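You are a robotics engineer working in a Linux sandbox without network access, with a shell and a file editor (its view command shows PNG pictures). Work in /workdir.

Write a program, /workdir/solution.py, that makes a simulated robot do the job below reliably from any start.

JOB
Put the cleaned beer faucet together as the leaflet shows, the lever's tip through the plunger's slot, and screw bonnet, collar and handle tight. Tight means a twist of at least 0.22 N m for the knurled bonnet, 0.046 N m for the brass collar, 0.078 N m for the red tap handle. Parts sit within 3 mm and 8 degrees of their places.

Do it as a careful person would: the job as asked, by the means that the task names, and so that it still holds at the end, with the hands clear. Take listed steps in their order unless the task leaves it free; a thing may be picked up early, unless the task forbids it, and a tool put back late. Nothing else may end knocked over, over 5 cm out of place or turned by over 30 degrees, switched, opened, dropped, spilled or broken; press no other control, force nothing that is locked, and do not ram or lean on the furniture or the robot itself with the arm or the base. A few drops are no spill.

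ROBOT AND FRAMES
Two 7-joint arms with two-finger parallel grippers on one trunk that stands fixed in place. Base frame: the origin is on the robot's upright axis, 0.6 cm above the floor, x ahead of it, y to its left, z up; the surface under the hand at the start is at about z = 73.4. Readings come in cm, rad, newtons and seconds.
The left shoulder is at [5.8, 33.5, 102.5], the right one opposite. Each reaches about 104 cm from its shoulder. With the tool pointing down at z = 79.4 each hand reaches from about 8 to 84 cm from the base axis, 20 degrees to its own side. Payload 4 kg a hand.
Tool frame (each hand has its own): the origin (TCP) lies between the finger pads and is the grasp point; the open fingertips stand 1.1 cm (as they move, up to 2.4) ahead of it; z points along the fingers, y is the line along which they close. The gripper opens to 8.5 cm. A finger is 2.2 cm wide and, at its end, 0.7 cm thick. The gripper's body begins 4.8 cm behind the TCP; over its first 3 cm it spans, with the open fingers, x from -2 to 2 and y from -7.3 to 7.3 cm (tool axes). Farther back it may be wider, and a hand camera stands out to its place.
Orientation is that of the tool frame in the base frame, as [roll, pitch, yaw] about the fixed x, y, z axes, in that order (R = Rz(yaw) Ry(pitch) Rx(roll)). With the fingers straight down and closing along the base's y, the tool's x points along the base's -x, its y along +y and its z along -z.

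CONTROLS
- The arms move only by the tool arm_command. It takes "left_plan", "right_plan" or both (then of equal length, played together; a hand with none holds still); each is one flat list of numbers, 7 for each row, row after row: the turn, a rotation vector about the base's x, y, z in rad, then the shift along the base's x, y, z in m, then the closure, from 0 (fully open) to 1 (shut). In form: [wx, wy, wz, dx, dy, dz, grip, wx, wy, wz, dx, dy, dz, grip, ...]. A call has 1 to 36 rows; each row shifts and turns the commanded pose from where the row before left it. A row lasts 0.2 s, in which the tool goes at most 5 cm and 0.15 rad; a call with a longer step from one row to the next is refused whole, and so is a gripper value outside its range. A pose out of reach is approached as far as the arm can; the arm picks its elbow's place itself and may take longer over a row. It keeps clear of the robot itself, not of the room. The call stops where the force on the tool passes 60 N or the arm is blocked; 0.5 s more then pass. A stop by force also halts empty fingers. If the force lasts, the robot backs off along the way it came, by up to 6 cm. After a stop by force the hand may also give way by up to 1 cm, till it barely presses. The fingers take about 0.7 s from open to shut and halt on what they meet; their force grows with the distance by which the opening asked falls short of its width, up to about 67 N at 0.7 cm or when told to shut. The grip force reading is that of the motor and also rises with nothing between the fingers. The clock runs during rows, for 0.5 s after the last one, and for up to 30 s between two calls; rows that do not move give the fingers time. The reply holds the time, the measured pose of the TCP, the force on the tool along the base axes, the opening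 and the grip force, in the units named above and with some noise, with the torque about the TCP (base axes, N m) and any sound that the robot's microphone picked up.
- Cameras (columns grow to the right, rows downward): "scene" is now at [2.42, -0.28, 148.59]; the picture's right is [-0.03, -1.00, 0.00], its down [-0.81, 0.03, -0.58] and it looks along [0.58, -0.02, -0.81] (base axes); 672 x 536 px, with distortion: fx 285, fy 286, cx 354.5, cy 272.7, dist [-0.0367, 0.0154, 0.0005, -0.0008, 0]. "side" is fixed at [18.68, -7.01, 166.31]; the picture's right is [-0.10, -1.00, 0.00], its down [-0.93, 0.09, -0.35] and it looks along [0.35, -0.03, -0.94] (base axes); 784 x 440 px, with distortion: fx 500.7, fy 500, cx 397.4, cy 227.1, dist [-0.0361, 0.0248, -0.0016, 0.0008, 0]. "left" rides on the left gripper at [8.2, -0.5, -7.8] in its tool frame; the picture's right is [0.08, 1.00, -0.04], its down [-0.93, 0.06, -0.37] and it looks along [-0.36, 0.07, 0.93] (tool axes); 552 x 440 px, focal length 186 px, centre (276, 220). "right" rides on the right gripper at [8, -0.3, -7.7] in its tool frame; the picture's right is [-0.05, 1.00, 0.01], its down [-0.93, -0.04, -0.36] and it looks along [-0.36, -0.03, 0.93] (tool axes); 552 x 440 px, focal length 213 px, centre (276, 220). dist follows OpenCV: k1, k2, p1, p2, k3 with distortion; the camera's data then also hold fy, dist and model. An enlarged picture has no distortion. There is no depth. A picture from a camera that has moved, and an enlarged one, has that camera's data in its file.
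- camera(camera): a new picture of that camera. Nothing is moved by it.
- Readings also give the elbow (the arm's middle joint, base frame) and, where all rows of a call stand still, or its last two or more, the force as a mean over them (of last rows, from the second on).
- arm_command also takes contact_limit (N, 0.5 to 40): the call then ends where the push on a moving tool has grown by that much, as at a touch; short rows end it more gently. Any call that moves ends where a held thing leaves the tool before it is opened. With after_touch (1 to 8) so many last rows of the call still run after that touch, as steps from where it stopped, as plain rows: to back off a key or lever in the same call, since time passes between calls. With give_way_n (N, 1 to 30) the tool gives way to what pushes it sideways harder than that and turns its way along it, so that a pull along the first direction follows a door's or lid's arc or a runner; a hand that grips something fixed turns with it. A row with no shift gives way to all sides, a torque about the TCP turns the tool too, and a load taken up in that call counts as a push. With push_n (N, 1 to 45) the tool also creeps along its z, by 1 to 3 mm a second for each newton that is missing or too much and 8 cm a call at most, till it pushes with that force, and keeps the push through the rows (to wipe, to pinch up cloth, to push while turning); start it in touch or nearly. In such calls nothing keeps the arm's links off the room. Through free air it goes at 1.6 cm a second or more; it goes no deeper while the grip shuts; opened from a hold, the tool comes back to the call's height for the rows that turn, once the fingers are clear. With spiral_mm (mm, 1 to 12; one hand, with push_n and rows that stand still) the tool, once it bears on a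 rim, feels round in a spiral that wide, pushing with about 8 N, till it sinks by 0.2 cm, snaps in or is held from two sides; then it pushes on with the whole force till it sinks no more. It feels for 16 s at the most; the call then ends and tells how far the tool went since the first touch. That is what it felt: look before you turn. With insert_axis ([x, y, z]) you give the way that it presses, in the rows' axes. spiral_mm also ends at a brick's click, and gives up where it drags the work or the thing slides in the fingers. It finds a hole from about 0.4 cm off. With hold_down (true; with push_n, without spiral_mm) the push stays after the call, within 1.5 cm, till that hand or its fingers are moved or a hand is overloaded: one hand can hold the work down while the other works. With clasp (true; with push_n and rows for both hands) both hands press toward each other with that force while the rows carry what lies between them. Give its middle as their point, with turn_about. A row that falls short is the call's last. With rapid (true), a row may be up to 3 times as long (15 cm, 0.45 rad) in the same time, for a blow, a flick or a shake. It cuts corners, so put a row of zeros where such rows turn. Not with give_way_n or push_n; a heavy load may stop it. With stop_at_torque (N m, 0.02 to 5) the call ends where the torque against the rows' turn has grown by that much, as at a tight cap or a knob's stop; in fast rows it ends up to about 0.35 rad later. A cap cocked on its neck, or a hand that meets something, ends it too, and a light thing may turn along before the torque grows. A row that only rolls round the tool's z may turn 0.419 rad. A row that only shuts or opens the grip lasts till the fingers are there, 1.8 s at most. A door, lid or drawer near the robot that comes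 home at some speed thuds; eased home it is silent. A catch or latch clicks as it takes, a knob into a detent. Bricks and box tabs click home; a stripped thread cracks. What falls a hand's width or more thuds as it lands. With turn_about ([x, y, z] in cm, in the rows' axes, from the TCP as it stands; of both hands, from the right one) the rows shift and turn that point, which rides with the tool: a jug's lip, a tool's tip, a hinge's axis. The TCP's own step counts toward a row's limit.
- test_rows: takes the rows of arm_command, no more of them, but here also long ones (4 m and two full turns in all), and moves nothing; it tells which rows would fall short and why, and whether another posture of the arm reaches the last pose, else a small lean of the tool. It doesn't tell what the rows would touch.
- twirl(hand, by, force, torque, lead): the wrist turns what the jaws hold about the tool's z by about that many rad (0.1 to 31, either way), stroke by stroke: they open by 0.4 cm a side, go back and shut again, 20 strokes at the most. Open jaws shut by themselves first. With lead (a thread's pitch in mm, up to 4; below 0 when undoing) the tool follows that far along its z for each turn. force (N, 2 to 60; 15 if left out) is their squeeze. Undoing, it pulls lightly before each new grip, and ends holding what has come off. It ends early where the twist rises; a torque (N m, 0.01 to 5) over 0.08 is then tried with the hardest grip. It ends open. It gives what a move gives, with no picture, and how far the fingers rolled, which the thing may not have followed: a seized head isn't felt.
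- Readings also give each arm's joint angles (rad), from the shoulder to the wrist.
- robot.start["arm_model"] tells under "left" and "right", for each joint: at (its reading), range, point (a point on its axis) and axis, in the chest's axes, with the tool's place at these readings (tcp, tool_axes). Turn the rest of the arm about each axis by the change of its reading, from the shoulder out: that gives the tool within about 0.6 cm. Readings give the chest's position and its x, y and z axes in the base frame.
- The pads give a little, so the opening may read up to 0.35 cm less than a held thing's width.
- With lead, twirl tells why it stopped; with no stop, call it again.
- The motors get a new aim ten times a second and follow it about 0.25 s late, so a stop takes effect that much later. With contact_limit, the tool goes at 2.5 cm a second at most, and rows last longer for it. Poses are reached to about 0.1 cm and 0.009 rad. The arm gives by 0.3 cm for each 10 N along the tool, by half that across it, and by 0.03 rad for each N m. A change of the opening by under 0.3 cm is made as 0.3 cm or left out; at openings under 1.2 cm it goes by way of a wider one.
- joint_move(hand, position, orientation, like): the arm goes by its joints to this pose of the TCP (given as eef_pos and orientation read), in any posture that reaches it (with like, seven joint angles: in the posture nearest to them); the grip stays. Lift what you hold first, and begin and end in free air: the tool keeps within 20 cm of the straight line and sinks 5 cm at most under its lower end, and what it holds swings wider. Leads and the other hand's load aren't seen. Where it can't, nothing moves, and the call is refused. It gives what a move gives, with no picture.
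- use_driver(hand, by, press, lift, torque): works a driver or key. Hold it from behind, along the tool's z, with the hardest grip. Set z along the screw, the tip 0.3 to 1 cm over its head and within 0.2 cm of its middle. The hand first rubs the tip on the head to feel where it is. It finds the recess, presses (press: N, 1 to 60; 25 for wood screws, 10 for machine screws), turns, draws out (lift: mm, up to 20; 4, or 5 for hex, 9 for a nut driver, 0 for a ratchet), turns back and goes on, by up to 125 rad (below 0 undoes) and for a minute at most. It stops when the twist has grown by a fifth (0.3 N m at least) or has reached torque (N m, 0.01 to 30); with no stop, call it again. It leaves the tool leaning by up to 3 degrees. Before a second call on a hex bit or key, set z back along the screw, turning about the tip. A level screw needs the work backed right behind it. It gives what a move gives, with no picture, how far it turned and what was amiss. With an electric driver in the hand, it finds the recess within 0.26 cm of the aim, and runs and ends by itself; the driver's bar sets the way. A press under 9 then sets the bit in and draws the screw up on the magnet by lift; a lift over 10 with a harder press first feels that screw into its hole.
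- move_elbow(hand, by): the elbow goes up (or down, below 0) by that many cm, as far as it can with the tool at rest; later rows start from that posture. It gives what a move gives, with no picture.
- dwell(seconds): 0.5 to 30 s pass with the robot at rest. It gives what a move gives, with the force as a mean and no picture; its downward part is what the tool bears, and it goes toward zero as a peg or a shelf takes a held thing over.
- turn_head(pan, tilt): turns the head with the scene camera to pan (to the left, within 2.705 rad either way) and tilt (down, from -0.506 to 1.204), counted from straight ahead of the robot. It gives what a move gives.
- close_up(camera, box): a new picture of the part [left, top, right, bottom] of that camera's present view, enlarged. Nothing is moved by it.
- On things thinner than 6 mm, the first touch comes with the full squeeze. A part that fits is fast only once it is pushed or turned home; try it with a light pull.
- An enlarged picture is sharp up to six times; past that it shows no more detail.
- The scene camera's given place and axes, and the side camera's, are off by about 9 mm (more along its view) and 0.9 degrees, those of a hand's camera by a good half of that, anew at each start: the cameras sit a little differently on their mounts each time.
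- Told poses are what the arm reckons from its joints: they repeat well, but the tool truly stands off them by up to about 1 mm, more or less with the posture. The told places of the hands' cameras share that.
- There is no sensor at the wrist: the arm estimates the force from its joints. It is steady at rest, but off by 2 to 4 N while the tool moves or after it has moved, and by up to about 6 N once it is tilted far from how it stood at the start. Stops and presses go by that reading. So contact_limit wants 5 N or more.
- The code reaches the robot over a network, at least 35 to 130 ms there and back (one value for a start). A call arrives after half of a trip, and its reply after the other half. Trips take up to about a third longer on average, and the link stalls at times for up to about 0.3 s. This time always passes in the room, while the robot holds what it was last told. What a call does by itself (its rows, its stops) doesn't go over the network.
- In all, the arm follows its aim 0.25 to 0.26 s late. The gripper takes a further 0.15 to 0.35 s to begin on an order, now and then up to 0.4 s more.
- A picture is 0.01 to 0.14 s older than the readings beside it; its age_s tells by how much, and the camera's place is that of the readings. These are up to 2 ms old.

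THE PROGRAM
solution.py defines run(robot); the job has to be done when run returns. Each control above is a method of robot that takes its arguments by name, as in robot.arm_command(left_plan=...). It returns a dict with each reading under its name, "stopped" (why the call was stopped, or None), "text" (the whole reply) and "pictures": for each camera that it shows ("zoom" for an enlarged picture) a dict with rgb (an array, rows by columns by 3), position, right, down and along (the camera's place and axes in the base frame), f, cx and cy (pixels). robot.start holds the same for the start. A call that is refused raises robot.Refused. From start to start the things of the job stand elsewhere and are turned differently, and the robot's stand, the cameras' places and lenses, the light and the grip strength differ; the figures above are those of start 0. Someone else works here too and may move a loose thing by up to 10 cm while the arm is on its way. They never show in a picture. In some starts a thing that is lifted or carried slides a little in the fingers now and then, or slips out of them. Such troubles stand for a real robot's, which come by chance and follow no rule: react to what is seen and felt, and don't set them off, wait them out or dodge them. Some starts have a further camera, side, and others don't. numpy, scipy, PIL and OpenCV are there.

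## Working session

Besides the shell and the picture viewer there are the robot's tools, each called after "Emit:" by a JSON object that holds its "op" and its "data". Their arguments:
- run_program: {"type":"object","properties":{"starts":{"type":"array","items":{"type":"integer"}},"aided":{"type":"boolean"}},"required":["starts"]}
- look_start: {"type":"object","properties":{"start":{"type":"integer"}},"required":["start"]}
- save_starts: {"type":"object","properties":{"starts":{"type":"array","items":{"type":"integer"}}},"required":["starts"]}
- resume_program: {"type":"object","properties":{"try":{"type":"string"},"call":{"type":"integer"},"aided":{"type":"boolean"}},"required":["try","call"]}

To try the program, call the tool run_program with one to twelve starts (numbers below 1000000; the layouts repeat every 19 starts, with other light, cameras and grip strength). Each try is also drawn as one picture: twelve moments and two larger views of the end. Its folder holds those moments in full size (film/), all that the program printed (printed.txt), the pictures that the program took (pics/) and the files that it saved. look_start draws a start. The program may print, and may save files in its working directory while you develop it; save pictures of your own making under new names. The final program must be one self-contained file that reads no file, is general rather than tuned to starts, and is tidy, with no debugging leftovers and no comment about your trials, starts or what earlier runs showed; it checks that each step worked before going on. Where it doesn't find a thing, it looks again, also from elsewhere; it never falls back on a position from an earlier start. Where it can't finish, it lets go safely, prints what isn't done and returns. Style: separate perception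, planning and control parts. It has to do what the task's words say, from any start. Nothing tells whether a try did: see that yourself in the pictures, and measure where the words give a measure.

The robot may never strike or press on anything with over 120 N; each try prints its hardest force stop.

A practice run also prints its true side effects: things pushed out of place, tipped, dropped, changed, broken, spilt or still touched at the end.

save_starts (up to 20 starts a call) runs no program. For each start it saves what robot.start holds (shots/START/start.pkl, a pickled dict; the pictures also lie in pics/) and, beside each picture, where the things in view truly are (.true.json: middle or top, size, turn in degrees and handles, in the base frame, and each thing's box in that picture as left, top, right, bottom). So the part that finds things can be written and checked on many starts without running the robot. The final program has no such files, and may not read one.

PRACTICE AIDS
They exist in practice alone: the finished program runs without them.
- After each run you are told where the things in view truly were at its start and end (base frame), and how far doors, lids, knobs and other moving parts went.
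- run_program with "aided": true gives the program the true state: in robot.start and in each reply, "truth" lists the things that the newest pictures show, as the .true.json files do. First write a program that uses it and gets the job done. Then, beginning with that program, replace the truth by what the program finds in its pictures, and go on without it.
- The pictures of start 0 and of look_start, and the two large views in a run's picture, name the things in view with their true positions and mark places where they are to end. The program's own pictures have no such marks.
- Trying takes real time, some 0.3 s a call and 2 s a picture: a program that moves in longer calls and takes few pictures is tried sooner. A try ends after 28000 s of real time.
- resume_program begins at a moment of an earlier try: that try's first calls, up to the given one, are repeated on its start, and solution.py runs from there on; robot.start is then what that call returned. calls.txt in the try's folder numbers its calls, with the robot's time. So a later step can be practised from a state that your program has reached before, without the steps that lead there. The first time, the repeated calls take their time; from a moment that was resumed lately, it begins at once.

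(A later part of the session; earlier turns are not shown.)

```bash
cd /workdir; ls; wc -l solution.py dev/final_059.py dev/final_050.py; cmp solution.py dev/final_059.py; awk 'length>120' solution.py | head; python3 -m py_compile solution.py; grep -nE "DEV|show\(|note\(|tag\(|true\(|JOB\[|twisted\(" solution.py; python3 -m pyflakes solution.py 2>&1 | head; diff dev/final_050.py dev/final_059.py
```

```text
__pycache__
dev
layouts.txt
log.txt
pics
runs
shots
solution.py
src
src_old
start0
tmp
  2235 solution.py
  2235 dev/final_059.py
  2213 dev/final_050.py
  6683 total
python3.13: No module named pyflakes
414,415c414,415
< LEAFLET = [Hull([(x, y + back, z) for x in (-21.3, 21.3) for y, z in ((0, 0), (13.6, 26.8))
<                  for back in (0, 0.3)])]
---
> LEAFLET_TOP = np.array([0, 13.6, 26.8])
> LEAFLET = [Hull([up * LEAFLET_TOP + (x, back, 0) for x in (-21.3, 21.3) for up in (0, 1) for back in (0, 0.3)])]
795a796,809
> def spot_leaflet(view, table):
>     """The leaflet: of the outlines that fit well, the widest round a pale sheet."""
>     def merit(body):
>         paleness = np.percentile(view.sample(view.tone, view.project(body.at(sheet))).min(axis=2), 25)
>         return paleness * (body.support * body.scale / view.pixel_size(body.middle)) ** 2
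> 
>     sheet = [[x * X + up * LEAFLET_TOP for x in np.linspace(-20, 20, 15)] for up in np.linspace(0.05, 0.95, 12)]
>     middle, found = view.on_level(view.size / 2, table), []
>     for scale in (0.91, 0.97, 1.03, 1.09):
>         guesses = [Body(LEAFLET, middle, axes, scale) for axes in yaws(80) if axes[0, 1] > 0.7]
>         found += search(guesses, [view], 1.6, (36, 48, 0), Z * np.pi / 40, 0.02, count=8)
>     return max(found, key=merit)
> 
> 
931,932c945
<         facing = [axes for axes in yaws(40) if axes[0, 1] > 0.7]
<         leaflet = spot(LEAFLET, [wide_view], self.table, 1.0, 0.04, 1.6, facing, (36, 48, 0))
---
>         leaflet = spot_leaflet(wide_view, self.table)
1160a1174,1189
> def slot_signs(plunger, view, angles):
>     """How much each line along the shank looks cut by the slot: odd in tone and, unlike a shadow, with sharp ends."""
>     along = np.arange(SLOT_START - 0.4, SLOT_END + 0.4, 0.01)
>     points = [[(SHANK_RADIUS * np.cos(angle), SHANK_RADIUS * np.sin(angle), z) for angle in angles] for z in along]
>     tones = view.sample(view.tone, view.project(plunger.at(points))) / view.grain
>     within = tones[(along > SLOT_START + 0.1) & (along < SLOT_END - 0.1)]
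>     beside = tones[along < SLOT_START - 0.1], tones[along > SLOT_END + 0.1]
>     oddness = np.minimum(*(np.linalg.norm(within - side.mean(axis=0), axis=2) for side in beside))
>     steps = np.linalg.norm(tones[12:-6] - tones[6:-12] - (tones[18:] - tones[:-18]) / 3, axis=2)
>     signs = np.tanh(oddness.mean(axis=0) / 16)
>     for end in (SLOT_START, SLOT_END):
>         near = steps[abs(along[9:-9] - end) < 0.25]
>         signs += np.tanh(near[np.log1p(near).sum(axis=1).argmax()] / 8)
>     return signs
> 
> 
1163,1167d1191
<     def tones(start, end):
<         points = [[(SHANK_RADIUS * np.cos(angle), SHANK_RADIUS * np.sin(angle), z) for angle in angles]
<                   for z in np.linspace(start, end, 12)]
<         return view.sample(view.tone, view.project(plunger.at(points)))
< 
1169,1172c1193
<     within = tones(SLOT_START + 0.1, SLOT_END - 0.1)
<     beside = tones(SLOT_START - 0.4, SLOT_START - 0.1), tones(SLOT_END + 0.1, SLOT_END + 0.4)
<     oddness = np.minimum(*(np.linalg.norm(within - side.mean(axis=0), axis=2) for side in beside))
<     oddness = np.log(oddness.mean(axis=0) + 4 * view.grain)
---
>     signs = slot_signs(plunger, view, angles)
1175c1196
<     likeness = unit(gaps - gaps.mean(axis=1, keepdims=True)) @ unit(oddness - oddness.mean())
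---
>     likeness = unit(gaps - gaps.mean(axis=1, keepdims=True)) @ unit(signs - signs.mean())
1982c2003,2004
<             self.grasps.append(grasp.hand)
---
>             if not staleness(grasp.hand, self.grasps[len(failed):]):
>                 self.grasps.append(grasp.hand)
```

```bash
cd /workdir; grep -n "^def \|^class \|    def " solution.py | sed -n 1,260p
```

```text
19:class Setback(Exception):
23:def unit(v):
28:def turn(vector):
32:def turn_vector(matrix):
36:def turn_between(a, b):
41:def angle_between(a, b):
45:def heading(v):
49:def wrapped(angle, period=2 * np.pi):
53:def level(v):
57:def length(v):
61:def pointing_down(yaw):
65:def yaws(count):
76:class Turned:
81:    def __init__(self, profile, origin=(0, 0, 0), axes=np.eye(3), drawn=True):
95:    def skin(self):
102:    def contains(self, points):
109:    def edges(self, eye, spacing):
136:class Hull:
139:    def __init__(self, corners, drawn=True):
154:    def skin(self):
160:    def gaps(self, points):
164:    def contains(self, points):
167:    def edges(self, eye, spacing):
180:def block(xs, ys, zs, drawn=True):
184:class Body:
187:    def __init__(self, solids, position, axes=np.eye(3), scale=1.0):
193:    def axis(self):
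197:    def extent(self):
201:    def middle(self):
205:    def skins(self):
209:    def skin(self):
212:    def at(self, local):
215:    def local(self, points):
218:    def moved(self, shift=(0, 0, 0), spin=(0, 0, 0), growth=0.0):
222:    def swung(self, spin, pivot):
225:    def seen_from(self, frame):
230:    def riding(self, frame):
235:    def contains(self, points):
239:    def hides(self, points, eye):
256:    def outline(self, eye, spacing, screens=()):
271:def pose(position, axes):
275:def angle_of(body, other):
280:def much_the_same(body, other):
299:def ring(inner, outer, height):
303:def stud(radius, height, origin):
307:def looks_black(red, green, blue):
311:def looks_blue(red, green, blue):
315:def looks_red(red, green, blue):
319:def looks_brass(red, green, blue):
323:def looks_steel(red, green, blue):
328:class Part:
348:    def height(self):
352:    def long(self):
356:    def axes(self):
418:def fingertip_reach(opening):
424:def pads(opening):
433:def gripper(opening):
454:class Mount:
459:    def __init__(self, error=(0.0,) * 6):
463:class View:
466:    def __init__(self, picture, mount):
479:    def screens(self):
482:    def from_tool(self):
490:    def mounted(self, error):
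495:    def pose(self, error=None):
500:    def eye(self):
503:    def project(self, points, error=None):
508:    def ray(self, pixels):
512:    def on_level(self, pixels, height):
516:    def shows(self, pixels, margin=3):
519:    def pixel_size(self, point):
523:    def sample(self, image, pixels):
527:    def visible(self, body, screens):
535:    def colours(self, body, screens):
543:    def balance(self, body, colour, screens):
551:class Trace:
554:    def __init__(self, body, view, reach, screens=(), gap=5.0):
574:    def travel(self, body, view):
578:    def nearest_edges(self, spread):
594:def adjust(sightings, count, spreads, play, screens=()):
604:    def placed(state):
627:def fit(body, views, shift=0.3, spin=0.0, growth=0.0, screens=(), spreads=NARROW, play=0.02):
629:    def moved(state):
639:def weigh_anew(candidates, view, known):
641:    def places_and_bearings(trace):
655:def calibrate(mount, pad_views):
657:    def sightings(state):
673:def register(view, seen, known):
675:    def sightings(state):
689:def edge_maps(view, shrink):
706:def match(body, offsets, view, cell):
708:    def scores(offsets):
725:def grid(cell, reach):
731:def best_distinct(bodies, count):
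741:def slide(guesses, views, cell, reach, ground, peaks=1):
758:def search(guesses, views, cell, reach, spin=(0, 0, 0), growth=0.0, count=4, screens=(), ground=None):
778:def best_of(bodies):
782:def spot(solids, views, height, scale=1.0, growth=0.0, cell=0.55, turns=yaws(40), reach=(24, 32, 0)):
792:def spot_faucet(views, table):
796:def spot_leaflet(view, table):
798:    def merit(body):
810:def size_up(rough, view):
817:def measure_faucet(rough, views):
824:def change_map(before, after):
832:def changes(earlier, later, height):
845:def has_changed(body, earlier, later, screens):
855:def is_over(stand, points):
860:def lying(part):
868:def postures(part):
879:def righted(part, body):
886:def steep_postures(part):
893:class Bench:
900:    def __init__(self, faucet):
907:    def goal(self, part, along, spin=np.eye(3)):
912:    def along(self, part, body):
915:    def engages(self, part, body):
920:    def keeps(self, part, body):
924:    def bodies(self, but=None):
927:    def ceiling(self):
931:    def ground(self, points):
940:    def find_stands(self, views, wide_view):
950:    def follow_stand(self, name, view):
963:    def follow_faucet(self, views, next_part):
980:    def _likeliest(self, part, candidates, view, least=FOUND):
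989:    def _around(self, part, guess, view, reach):
994:    def _resting(self, part, turns, height, view, near, reach):
1002:    def _grounded(self, body, view):
1009:    def _propped(self, part, seen, view):
1019:    def _has_room(self, part, body):
1022:    def _lean_weight(self, part, body):
1029:    def track(self, part, view, reach, least=FOUND):
1049:    def find(self, part, view, near, reach):
1071:    def find_parts(self, stand, view, reach):
1080:    def follow_parts(self, wanted, view):
1094:    def pinpoint(self, part, view):
1105:    def stem_top(self, views):
1114:    def _leaning_levers(self, spin, view):
1121:    def review(self, part, view, felt_home):
1155:def in_hand(part, held, view):
1157:    def merit(body):
1174:def slot_signs(plunger, view, angles):
1190:def slot_turned(plunger, view, least):
1210:def carrier(held, body):
1216:def wrist(arm, hand):
1220:def reaches(arm, hand):
1224:def within_reach(arm, hand):
1233:def backed_off(hand, by=LIFT):
1239:def strain(arm, hand):
1257:class Surroundings:
1260:    def __init__(self, bench, but=None):
1266:    def crowding(self, hand, opening, finger_room=0.9):
1281:    def blocks(self, hand, width):
1286:    def blindness(self, hand, point):
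1293:class Grasp:
1302:def fingertips(*openings):
1306:def thickness(held):
1312:def held_lengthwise(held):
1316:def hand_at(part, body, hold, axes, width):
1321:def proper_holds(part, body):
1334:def makeshift_holds(part, body):
1348:def grasps(part, body, holds, bench):
1365:def following(grasp, planned, body):
1372:def release_point(part, held):
1377:def seats(part, held, bench):
1386:def free_spot(bench, part):
1394:def standing_room(part, held, bench):
1400:def room_on_rest(part, held, bench):
1408:def lying_room(part, held, bench):
1418:def upside_down_room(part, held, bench):
1427:def skew(part, held, place, bench):
1436:def best_place(arm, part, held, places, surroundings, bound=np.inf):
1456:def plan_placing(arm, part, held, bench, kinds):
1463:def staleness(hand, failed):
1469:def plan_pick(arms, part, bench, failed):
1474:    def options(holds):
1481:    def hindrance(hand, width):
1487:    def makes_a_change(place):
1508:def twirling_pose(part, bench, along, spin):
1513:def plan_twirl(arms, part, bench):
1515:    def cost(option):
1526:def plan_look(arms, point, bench):
1533:def shortfall(arm, hand, ceiling):
1539:def overhead(arm, hand, ceiling):
1543:def low_way(way, height, load, arm, bench):
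1562:def lens_of(picture):
1566:def zoom_box(lens, seen, span):
1576:class Head:
1579:    def __init__(self, robot):
1582:    def turn(self, pan):
1586:    def look(self, point, span):
1594:class Arm:
1601:    def __init__(self, robot, side):
1615:    def pose(self):
1619:    def holds(self):
1624:    def parked(self):
1627:    def _read(self, reply):
1628:        def reading(name):
1635:    def _call(self, control, **arguments):
1645:    def _view(self, picture):
1654:    def look(self, point, span):
1660:    def look_at(self, body):
1668:    def _split(self, hand, roll):
1674:    def way_to(self, *stations, step=1.5):
1689:    def play(self, stations=(), step=4.0, rest=1, **options):
1704:    def go(self, *stations, step=4.0, **options):
1719:    def park(self):
1739:    def settle(self, point, target):
1750:    def feel_in(self, direction):
1756:    def touch_down(self):
1761:    def jaws(self, opening, on_ground=False):
1768:    def twirl(self, by, torque):
1775:    def twist(self, by):
1792:class Assembly:
1796:    def __init__(self, robot):
1806:    def fit(self, part):
1825:    def park(self, *arms):
1832:    def travel(self, arm, hand, gap):
1839:    def carry(self, hand):
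1848:    def table_views(self):
1851:    def survey(self):
1871:    def look_closer(self, faucet):
1883:    def calibrate(self, arm, faucet):
1898:    def take_stock(self, views):
1911:    def recover(self, part):
1922:    def free_hand(self, part):
1932:    def put_down(self, part):
1947:    def hover(self, points):
1955:    def search_for(self, part):
1961:        def changed(body):
1981:    def sightings(self, part, views):
1997:    def approach(self, part):
2016:    def pick(self, part):
2037:    def draw_out(self, part):
2044:    def line_up(self, part):
2068:    def check_grip(self, part):
2082:    def slide_in(self, part):
2098:    def insert(self, part):
2120:    def push(self, *stations):
2125:    def short_of(self, seat):
2129:    def turned(self, lever, angle):
2135:    def find_slot(self, seat):
2151:    def square_up(self):
2164:    def let_go(self, part):
2173:    def inspect(self, part):
2180:    def tighten(self, part):
2207:    def draw_tight(self, part):
2218:def run(robot):
```

```bash
cd /workdir; sed -n 740,1100p solution.py
```

```text
def slide(guesses, views, cell, reach, ground, peaks=1):
    """Each guess shifted, by up to `reach` and along the ground, to where it matches the views best."""
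    found = []
    for guess in guesses:
        offsets = grid(cell, reach)
        if ground:
            offsets[:, 2] += ground(guess.middle + offsets) - ground(guess.middle)
        scores = np.mean([match(guess, offsets, view, cell) for view in views], axis=0)
        for _ in range(peaks):
            best = scores.argmax()
            if scores[best] > -1:
                found.append(guess.moved(offsets[best]))
                found[-1].support = float(scores[best])
                scores[np.linalg.norm(offsets - offsets[best], axis=1) < guess.extent / 2] = -1
    return found


def search(guesses, views, cell, reach, spin=(0, 0, 0), growth=0.0, count=4, screens=(), ground=None):
    """The best few placings of the guesses, from coarse to fine, each fitted to its outline.

    `spin` is the turn from one guess to the next, and `growth` how far their size may be off.
    """
    free, spin = np.sign(reach), np.array(spin, float)
    beam = best_distinct(slide(guesses, views, cell, reach, ground, max(3, 5 * count // len(guesses))), 5 * count)
    variants = [body.moved(spin=spin * share, growth=more) for body in beam
                for share in ((-1 / 3, 0, 1 / 3) if spin.any() else (0,)) for more in {-growth, 0, growth}]
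    beam = best_distinct(slide(variants, views, cell / 2.5, 1.6 * cell * free, ground), count)
    first = max(cell / 2.5 / views[0].pixel_size(beam[0].position), 2)
    spreads = np.geomspace(first, 1.5, 4)
    return best_distinct([fit(body, views, cell * free, spin / 2, growth / 2, screens, spreads)
                          for body in beam], count)


# ======================================================================================
# Perception: the things on the table
# ======================================================================================

def best_of(bodies):
    return max(filter(None, bodies), key=lambda body: body.support, default=None)


def spot(solids, views, height, scale=1.0, growth=0.0, cell=0.55, turns=yaws(40), reach=(24, 32, 0)):
    """The best placing of a thing that stands at a known height anywhere in the views."""
    found = []
    for view in views:
        middle = view.on_level(view.size / 2, height)
        guesses = [Body(solids, middle, axes, scale) for axes in turns]
        found += search(guesses, [view], cell, reach, Z * np.pi / 20, growth)
    return best_of(found)


def spot_faucet(views, table):
    return best_of(spot(FAUCET, views, table + FAUCET_HEIGHT, scale, 0.04) for scale in (0.95, 1.06))


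def spot_leaflet(view, table):
    """The leaflet: of the outlines that fit well, the widest round a pale sheet."""
    def merit(body):
        paleness = np.percentile(view.sample(view.tone, view.project(body.at(sheet))).min(axis=2), 25)
        return paleness * (body.support * body.scale / view.pixel_size(body.middle)) ** 2

    sheet = [[x * X + up * LEAFLET_TOP for x in np.linspace(-20, 20, 15)] for up in np.linspace(0.05, 0.95, 12)]
    middle, found = view.on_level(view.size / 2, table), []
    for scale in (0.91, 0.97, 1.03, 1.09):
        guesses = [Body(LEAFLET, middle, axes, scale) for axes in yaws(80) if axes[0, 1] > 0.7]
        found += search(guesses, [view], 1.6, (36, 48, 0), Z * np.pi / 40, 0.02, count=8)
    return max(found, key=merit)


def size_up(rough, view):
    """The faucet with the size that it seems to have in a close picture from the head."""
    guesses = [Body(FAUCET, rough.position, rough.axes, scale) for scale in np.arange(0.86, 1.17, 0.02)]
    found = search(guesses, [view], 0.2, (1.6, 1.6, 0), 0.06 * Z, 0.015, count=2)[0]
    return fit(found, [view], (0.3, 0.3, 0), 0.02 * Z, 0.02)


def measure_faucet(rough, views):
    """Place and size of the faucet, from hand pictures taken some way apart."""
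    guesses = [rough.moved(growth=more) for more in (-0.05, -0.025, 0, 0.025, 0.05)]
    found = search(guesses, views, 0.25, (4.5, 4.5, 3), 0.05 * Z, 0.012, count=2)[0]
    return fit(found, views, 0.3, 0.02 * Z, 0.02)


def change_map(before, after):
    """How much two pictures of the same view differ at each pixel, against their noise."""
    difference = after.tone - before.tone * np.median(after.tone / before.tone, axis=(0, 1))
    difference = cv2.GaussianBlur(difference, (0, 0), 1.5) - cv2.GaussianBlur(difference, (0, 0), 12)
    energy = cv2.GaussianBlur((difference ** 2).sum(axis=2), (0, 0), 5)
    return energy / np.median(energy)


def changes(earlier, later, height):
    """The places at which two sets of the same views differ, the plainest first."""
    found, places = [], []
    for before, after in zip(earlier, later):
        change = change_map(before, after)
        peaks = (change == ndimage.maximum_filter(change, 21)) & (change > 6)
        found += zip(change[peaks], after.on_level(np.argwhere(peaks)[:, ::-1], height))
    for _, place in sorted(found, key=lambda peak: -peak[0]):
        if all(length(place - other) > 4 for other in places):
            places.append(place)
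    return places


def has_changed(body, earlier, later, screens):
    """Whether the views have changed where the body is; None if they don't show that place."""
    samples = []
    for before, after in zip(earlier, later):
        pixels = after.visible(body, screens)
        if len(pixels) > 4:
            samples += list(after.sample(change_map(before, after), pixels[None])[0])
    return bool(np.median(samples) > 50) if samples else None


def is_over(stand, points):
    """Which of the points lie over a stand's plate."""
    return (abs(stand.local(points)) < stand.solids[0].corners.max(axis=0))[..., :2].all(axis=-1)


def lying(part):
    """The axes of a part that lies on its side, and the height of its foot."""
    profile = part.solids[0].profile
    sides = ConvexHull(np.vstack([profile, profile * [-1, 1]])).equations
    out, up, offset = max(sides[sides[:, 0] > 0.9], key=lambda side: side[1] * part.height / 2 + side[2])
    return turn(Y * np.arctan2(out, -up)), -offset


def postures(part):
    """The ways in which a part can rest on flat ground: for each, its turns and the foot's height."""
    axes, height = lying(part)
    if part is not PLUNGER:
        yield [np.eye(3)], 0
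    if part not in WASHERS:
        yield [spin @ axes for spin in yaws(24)], height
    if part is BONNET:
        yield [UPSIDE_DOWN], part.height


def righted(part, body):
    """The body swung into the nearest posture in which it rests on flat ground or in its holder."""
    tilts = [angle_between(Z, axes[:, 2]) for axes in (part.axes, *(turns[0] for turns, _ in postures(part)))]
    swing = min((tilt - angle_between(Z, body.axis) for tilt in tilts), key=abs)
    return body.swung(swing * unit(np.cross(Z, body.axis)), body.middle)


def steep_postures(part):
    """The ways in which a long part can lean with one end on the ground."""
    for tilt in (-0.55, 0.55) if part.long else ():
        body = Body(part.solids, np.zeros(3), turn(Y * tilt) @ ALONG_X)
        yield [spin @ body.axes for spin in yaws(24)], -body.skin[:, 2].min()


class Bench:
    """What is known of the things on the table."""

    FAINT, FOUND, PLAIN, SURE, CERTAIN = 0.28, 0.37, 0.48, 0.55, 0.68  # shares of an outline that lie on edges
    UNLIKELY, ODD, USUAL = 0.7, 0.88, 1.2  # their weight for a part leaning on nothing, leaning, in its holder
    BLUR = 0.15  # how far off a depth that is judged from one picture may be

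    def __init__(self, faucet):
        self.faucet, self.as_measured, self.scale = faucet, faucet, faucet.scale
        self.table = faucet.at(-Z * FAUCET_HEIGHT)[2]
        self.stands = {}     # the board, the plunger's rest and the leaflet
        self.parts = {}      # where each part was last, unless it is in a hand
        self.fitted = set()  # the parts that were seen in their seats

    def goal(self, part, along, spin=np.eye(3)):
        """A part on its way into the faucet."""
        axes = self.faucet.axes @ part.axes @ spin
        return Body(part.solids, self.faucet.position + axes[:, 2] * along * self.scale, axes, self.scale)

    def along(self, part, body):
        return self.goal(part, 0).local(body.position)[2]

    def engages(self, part, body):
        """Whether the part, placed so, is in the faucet or on its stem."""
        foot = self.goal(part, 0).local(body.position)
        return length(foot[:2]) < 0.7 and part.seat - 1.2 < foot[2] < part.mouth - 0.1

    def keeps(self, part, body):
        """Whether the part, let go of so, would stay in the faucet or on its stem."""
        return self.engages(part, body) and (not part.keyed or self.along(part, body) < (part.seat + part.mouth) / 2)

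    def bodies(self, but=None):
        return [self.faucet, *(body for key, body in {**self.stands, **self.parts}.items() if key != but)]

    def ceiling(self):
        """A height that clears the faucet and all its parts."""
        return max(body.skin[:, 2].max() for body in self.bodies(but="leaflet")) + 1.5

    def ground(self, points):
        """The height of the table, or of the plate that lies on it, at each of the points."""
        heights = np.full(np.shape(points)[:-1], self.table)
        for stand in filter(None, (self.faucet, self.stands.get("rest"), self.stands.get("board"))):
            heights = np.where(is_over(stand, points), stand.at(stand.solids[0].corners)[:, 2].max(), heights)
        return heights

    # ---- stands

    def find_stands(self, views, wide_view):
        board = spot(LOADED_BOARD, views, self.table, self.scale, cell=0.7)
        rest = spot(LOADED_REST, views, self.table, self.scale, cell=0.4)
        if rest.support < self.SURE:
            rest = best_of([rest, spot(REST, views, self.table, self.scale, cell=0.4)])
        leaflet = spot_leaflet(wide_view, self.table)
        for name, solids, body in (("board", BOARD, board), ("rest", REST, rest), ("leaflet", LEAFLET, leaflet)):
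            if body.support > self.FOUND:
                self.stands[name] = Body(solids, body.position, body.axes, body.scale)

    def follow_stand(self, name, view):
        """Fit a stand anew, with what lies on it; tells whether it is still about where it was."""
        last = self.stands[name]
        stand = search([last], [view], 0.25, (1.5, 1.5, 0), 0.05 * Z, count=1, screens=self.bodies(but=name))[0]
        if stand.support > self.FOUND:
            self.stands[name] = stand
            if stand.solids is BOARD:
                view.balance(stand, BOARD_COLOUR, self.bodies(but=name))
            for part, body in self.parts.items():
                if is_over(last, body.middle):
                    self.parts[part] = body.seen_from(last).riding(stand)
        return stand.support > self.FOUND

    def follow_faucet(self, views, next_part):
        """Fit the faucet anew, so that the errors of this arm's posture drop out.

        It may seem to lean, so that the camera's errors drop out at its neck rather than at its plate.
        """
        capped, known = next_part in (COLLAR, HANDLE), self.as_measured
        guess = Body(CAPPED_FAUCET if capped else FAUCET, known.position, known.axes, self.scale)
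        found = fit(guess, views, (0.2, 0.2, 0.06), 0.01, screens=self.bodies(but=capped and BONNET)[1:], spreads=WIDE)
        if found.support > self.FOUND:
            faucet = known.moved(found.at(Z * NECK_TOP) - known.at(Z * NECK_TOP),
                                 Z * heading(found.seen_from(known).axes[:, 0]))
            for part in self.fitted:
                self.parts[part] = self.parts[part].seen_from(self.faucet).riding(faucet)
            self.faucet = faucet

    # ---- loose parts

    def _likeliest(self, part, candidates, view, least=FOUND):
        """The candidate that best has both the part's outline and its colour, if any does."""
        others = self.bodies(but=part)
        for body in candidates:
            colours = view.colours(body, others)
            likeness = np.mean(part.looks(*colours.T)) if len(colours) else 0
            body.support *= min(1, likeness / 0.4)
        return best_of(body for body in candidates if body.support > least)

    def _around(self, part, guess, view, reach):
        upright = abs(guess.axis[2]) > 0.9
        return search([guess], [view], 0.16, (reach, reach, 0), Z * (0 if upright else 0.25), count=3,
                      screens=self.bodies(but=part))

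    def _resting(self, part, turns, height, view, near, reach):
        """The best placings on the ground of a part in one posture."""
        foot = level(near) + Z * (self.ground(near) + height * self.scale)
        guesses = [Body(part.solids, foot - level(axes @ part.solids[0].middle) * self.scale, axes, self.scale)
                   for axes in turns]
        return search(guesses, [view], 0.2, (reach, reach, 0), Z * (len(turns) > 1) * np.pi / 12,
                      count=6, screens=self.bodies(but=part), ground=self.ground)

    def _grounded(self, body, view):
        """The body moved along the line of sight until it just touches the ground."""
        sight = unit(body.middle - view.eye)
        skins = body.skin + np.arange(-2, 2, 0.04)[:, None, None] * sight
        clear = (skins[..., 2] > self.ground(skins) - 0.02).all(axis=1)
        return body.moved(skins[clear.argmin() - 1, 0] - body.skin[0])

    def _propped(self, part, seen, view):
        """Placings of a part that is seen about there, if it leans on something."""
        guesses = [self._grounded(seen.swung(seen.axes @ lean, seen.middle), view)
                   for lean in grid(0.13, (0.52, 0.52, 0))]
        found, screens = [], self.bodies(but=part)
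        for guess in best_distinct(slide(guesses, [view], 0.12, (0.8, 0.8, 0), None), 3):
            guess = fit(guess, [view], (0.2, 0.2, 0), 0.08, screens=screens)
            found.append(fit(self._grounded(guess, view), [view], (0.2, 0.2, 0), 0.03, screens=screens))
        return found

    def _has_room(self, part, body):
        return all(other.contains(body.skin + 0.1 * Z).mean() < 0.03 for other in self.bodies(but=part))

    def _lean_weight(self, part, body):
        """How much the outline counts for a leaning part, by whether anything known could prop it."""
        skin = body.skin
        round_about = skin[skin[:, 2] > skin[:, 2].min() + 0.35, None] + 0.3 * np.array([X, -X, Y, -Y, -Z])
        propped = any(other.contains(round_about.reshape(-1, 3)).any() for other in self.bodies(but=part))
        return self.ODD if propped else self.UNLIKELY

    def track(self, part, view, reach, least=FOUND):
        """The part, if it is within `reach` of where it was and rests in much the same way."""
        last, others = self.parts[part], self.bodies(but=part)
        resting = self._around(part, last, view, reach)
        best = resting[0]
        leaning = [fit(best, [view], 0.3, 0.1 * (X + Y), screens=others, spreads=WIDE)]
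        if self.engages(part, last):
            leaning[0].support *= self.ODD
            return self._likeliest(part, resting + leaning, view, least)
        if best.support < self.SURE:
            leaning += [body for body in self._propped(part, best, view) if self._has_room(part, body)]
        if angle_of(last, righted(part, last)) > 0.01:
            leaning += resting
            resting = self._around(part, self._grounded(righted(part, last), view), view, reach + 1)
            resting = [body for body in resting if self._has_room(part, body)]
        weigh_anew(resting + leaning, view, others)
        for body in leaning:
            body.support *= self._lean_weight(part, body)
        return self._likeliest(part, resting + leaning, view, least)

    def find(self, part, view, near, reach):
        """The part, if it rests in any way within `reach` of the given point."""
        at_home, loose, steep = [], [], []
        stand, others = self.stands.get(part.stand), self.bodies(but=part)
        for holder in part.holders if stand else ():
            for spin in yaws(2 if part is PLUNGER else 1):
                guess = Body(part.solids, stand.at(spin @ holder), stand.axes @ spin @ part.axes, self.scale)
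                if view.shows(view.project(guess.middle)):
                    at_home += self._around(part, guess, view, 0.4)
        for posture in postures(part):
            loose += self._resting(part, *posture, view, near, reach)
        if best_of(at_home + loose).support < self.SURE:
            steep = [self._resting(part, *posture, view, near, reach)[0] for posture in steep_postures(part)]
        propped = [best_of(self._propped(part, body, view)) for body in best_distinct(loose, 4) + steep]
        found = [body for body in loose + propped if self._has_room(part, body)]
        taken = [body.middle for other, body in self.parts.items() if other is not part]
        found = [body for body in found + at_home if all(length(body.middle - middle) > 1 for middle in taken)]
        weigh_anew(found, view, others)
        for body in at_home + propped:
            body.support *= self.USUAL if body in at_home else self._lean_weight(part, body)
        return self._likeliest(part, found, view)

    def find_parts(self, stand, view, reach):
        """Find the parts that belong on a stand: the tall ones and the plain ones first."""
        for least in (self.CERTAIN, self.FOUND):
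            for part in (HANDLE, BONNET, LEVER, BLUE_WASHER, BLACK_WASHER, COLLAR, PLUNGER):
                if part.stand == stand and part not in self.parts:
                    found = self.find(part, view, self.stands[stand].position, reach)
                    if found and found.support > least:
                        self.parts[part] = found

    def follow_parts(self, wanted, view):
        """Check on a part and its neighbours, any of which may have been moved."""
        near = self.parts[wanted].middle
        stands_stay = all([self.follow_stand(name, view) for name, stand in self.stands.items()
                           if stand.solids is not LEAFLET and length(level(stand.position - near)) < stand.extent])
        for part, last in self.parts.items():
            if part not in self.fitted and length(level(last.middle - near)) < 7:
                found = self.track(part, view, 1.2)
                if stands_stay and (not found or found.support < self.SURE):
                    found = best_of([found, self.find(part, view, last.middle, 11)])
                if not found and part is wanted:
                    raise Setback(f"the {part.name} isn't where it was")
                self.parts[part] = found or last

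    def pinpoint(self, part, view):
        """Place a part that has just been seen, from a close picture."""
        found = self.track(part, view, 0.8, self.FAINT)
        if not found:
            raise Setback(f"the {part.name} isn't where it was")
        if part is PLUNGER and not self.engages(part, found):
            found = slot_turned(found, view, 0.25)
```

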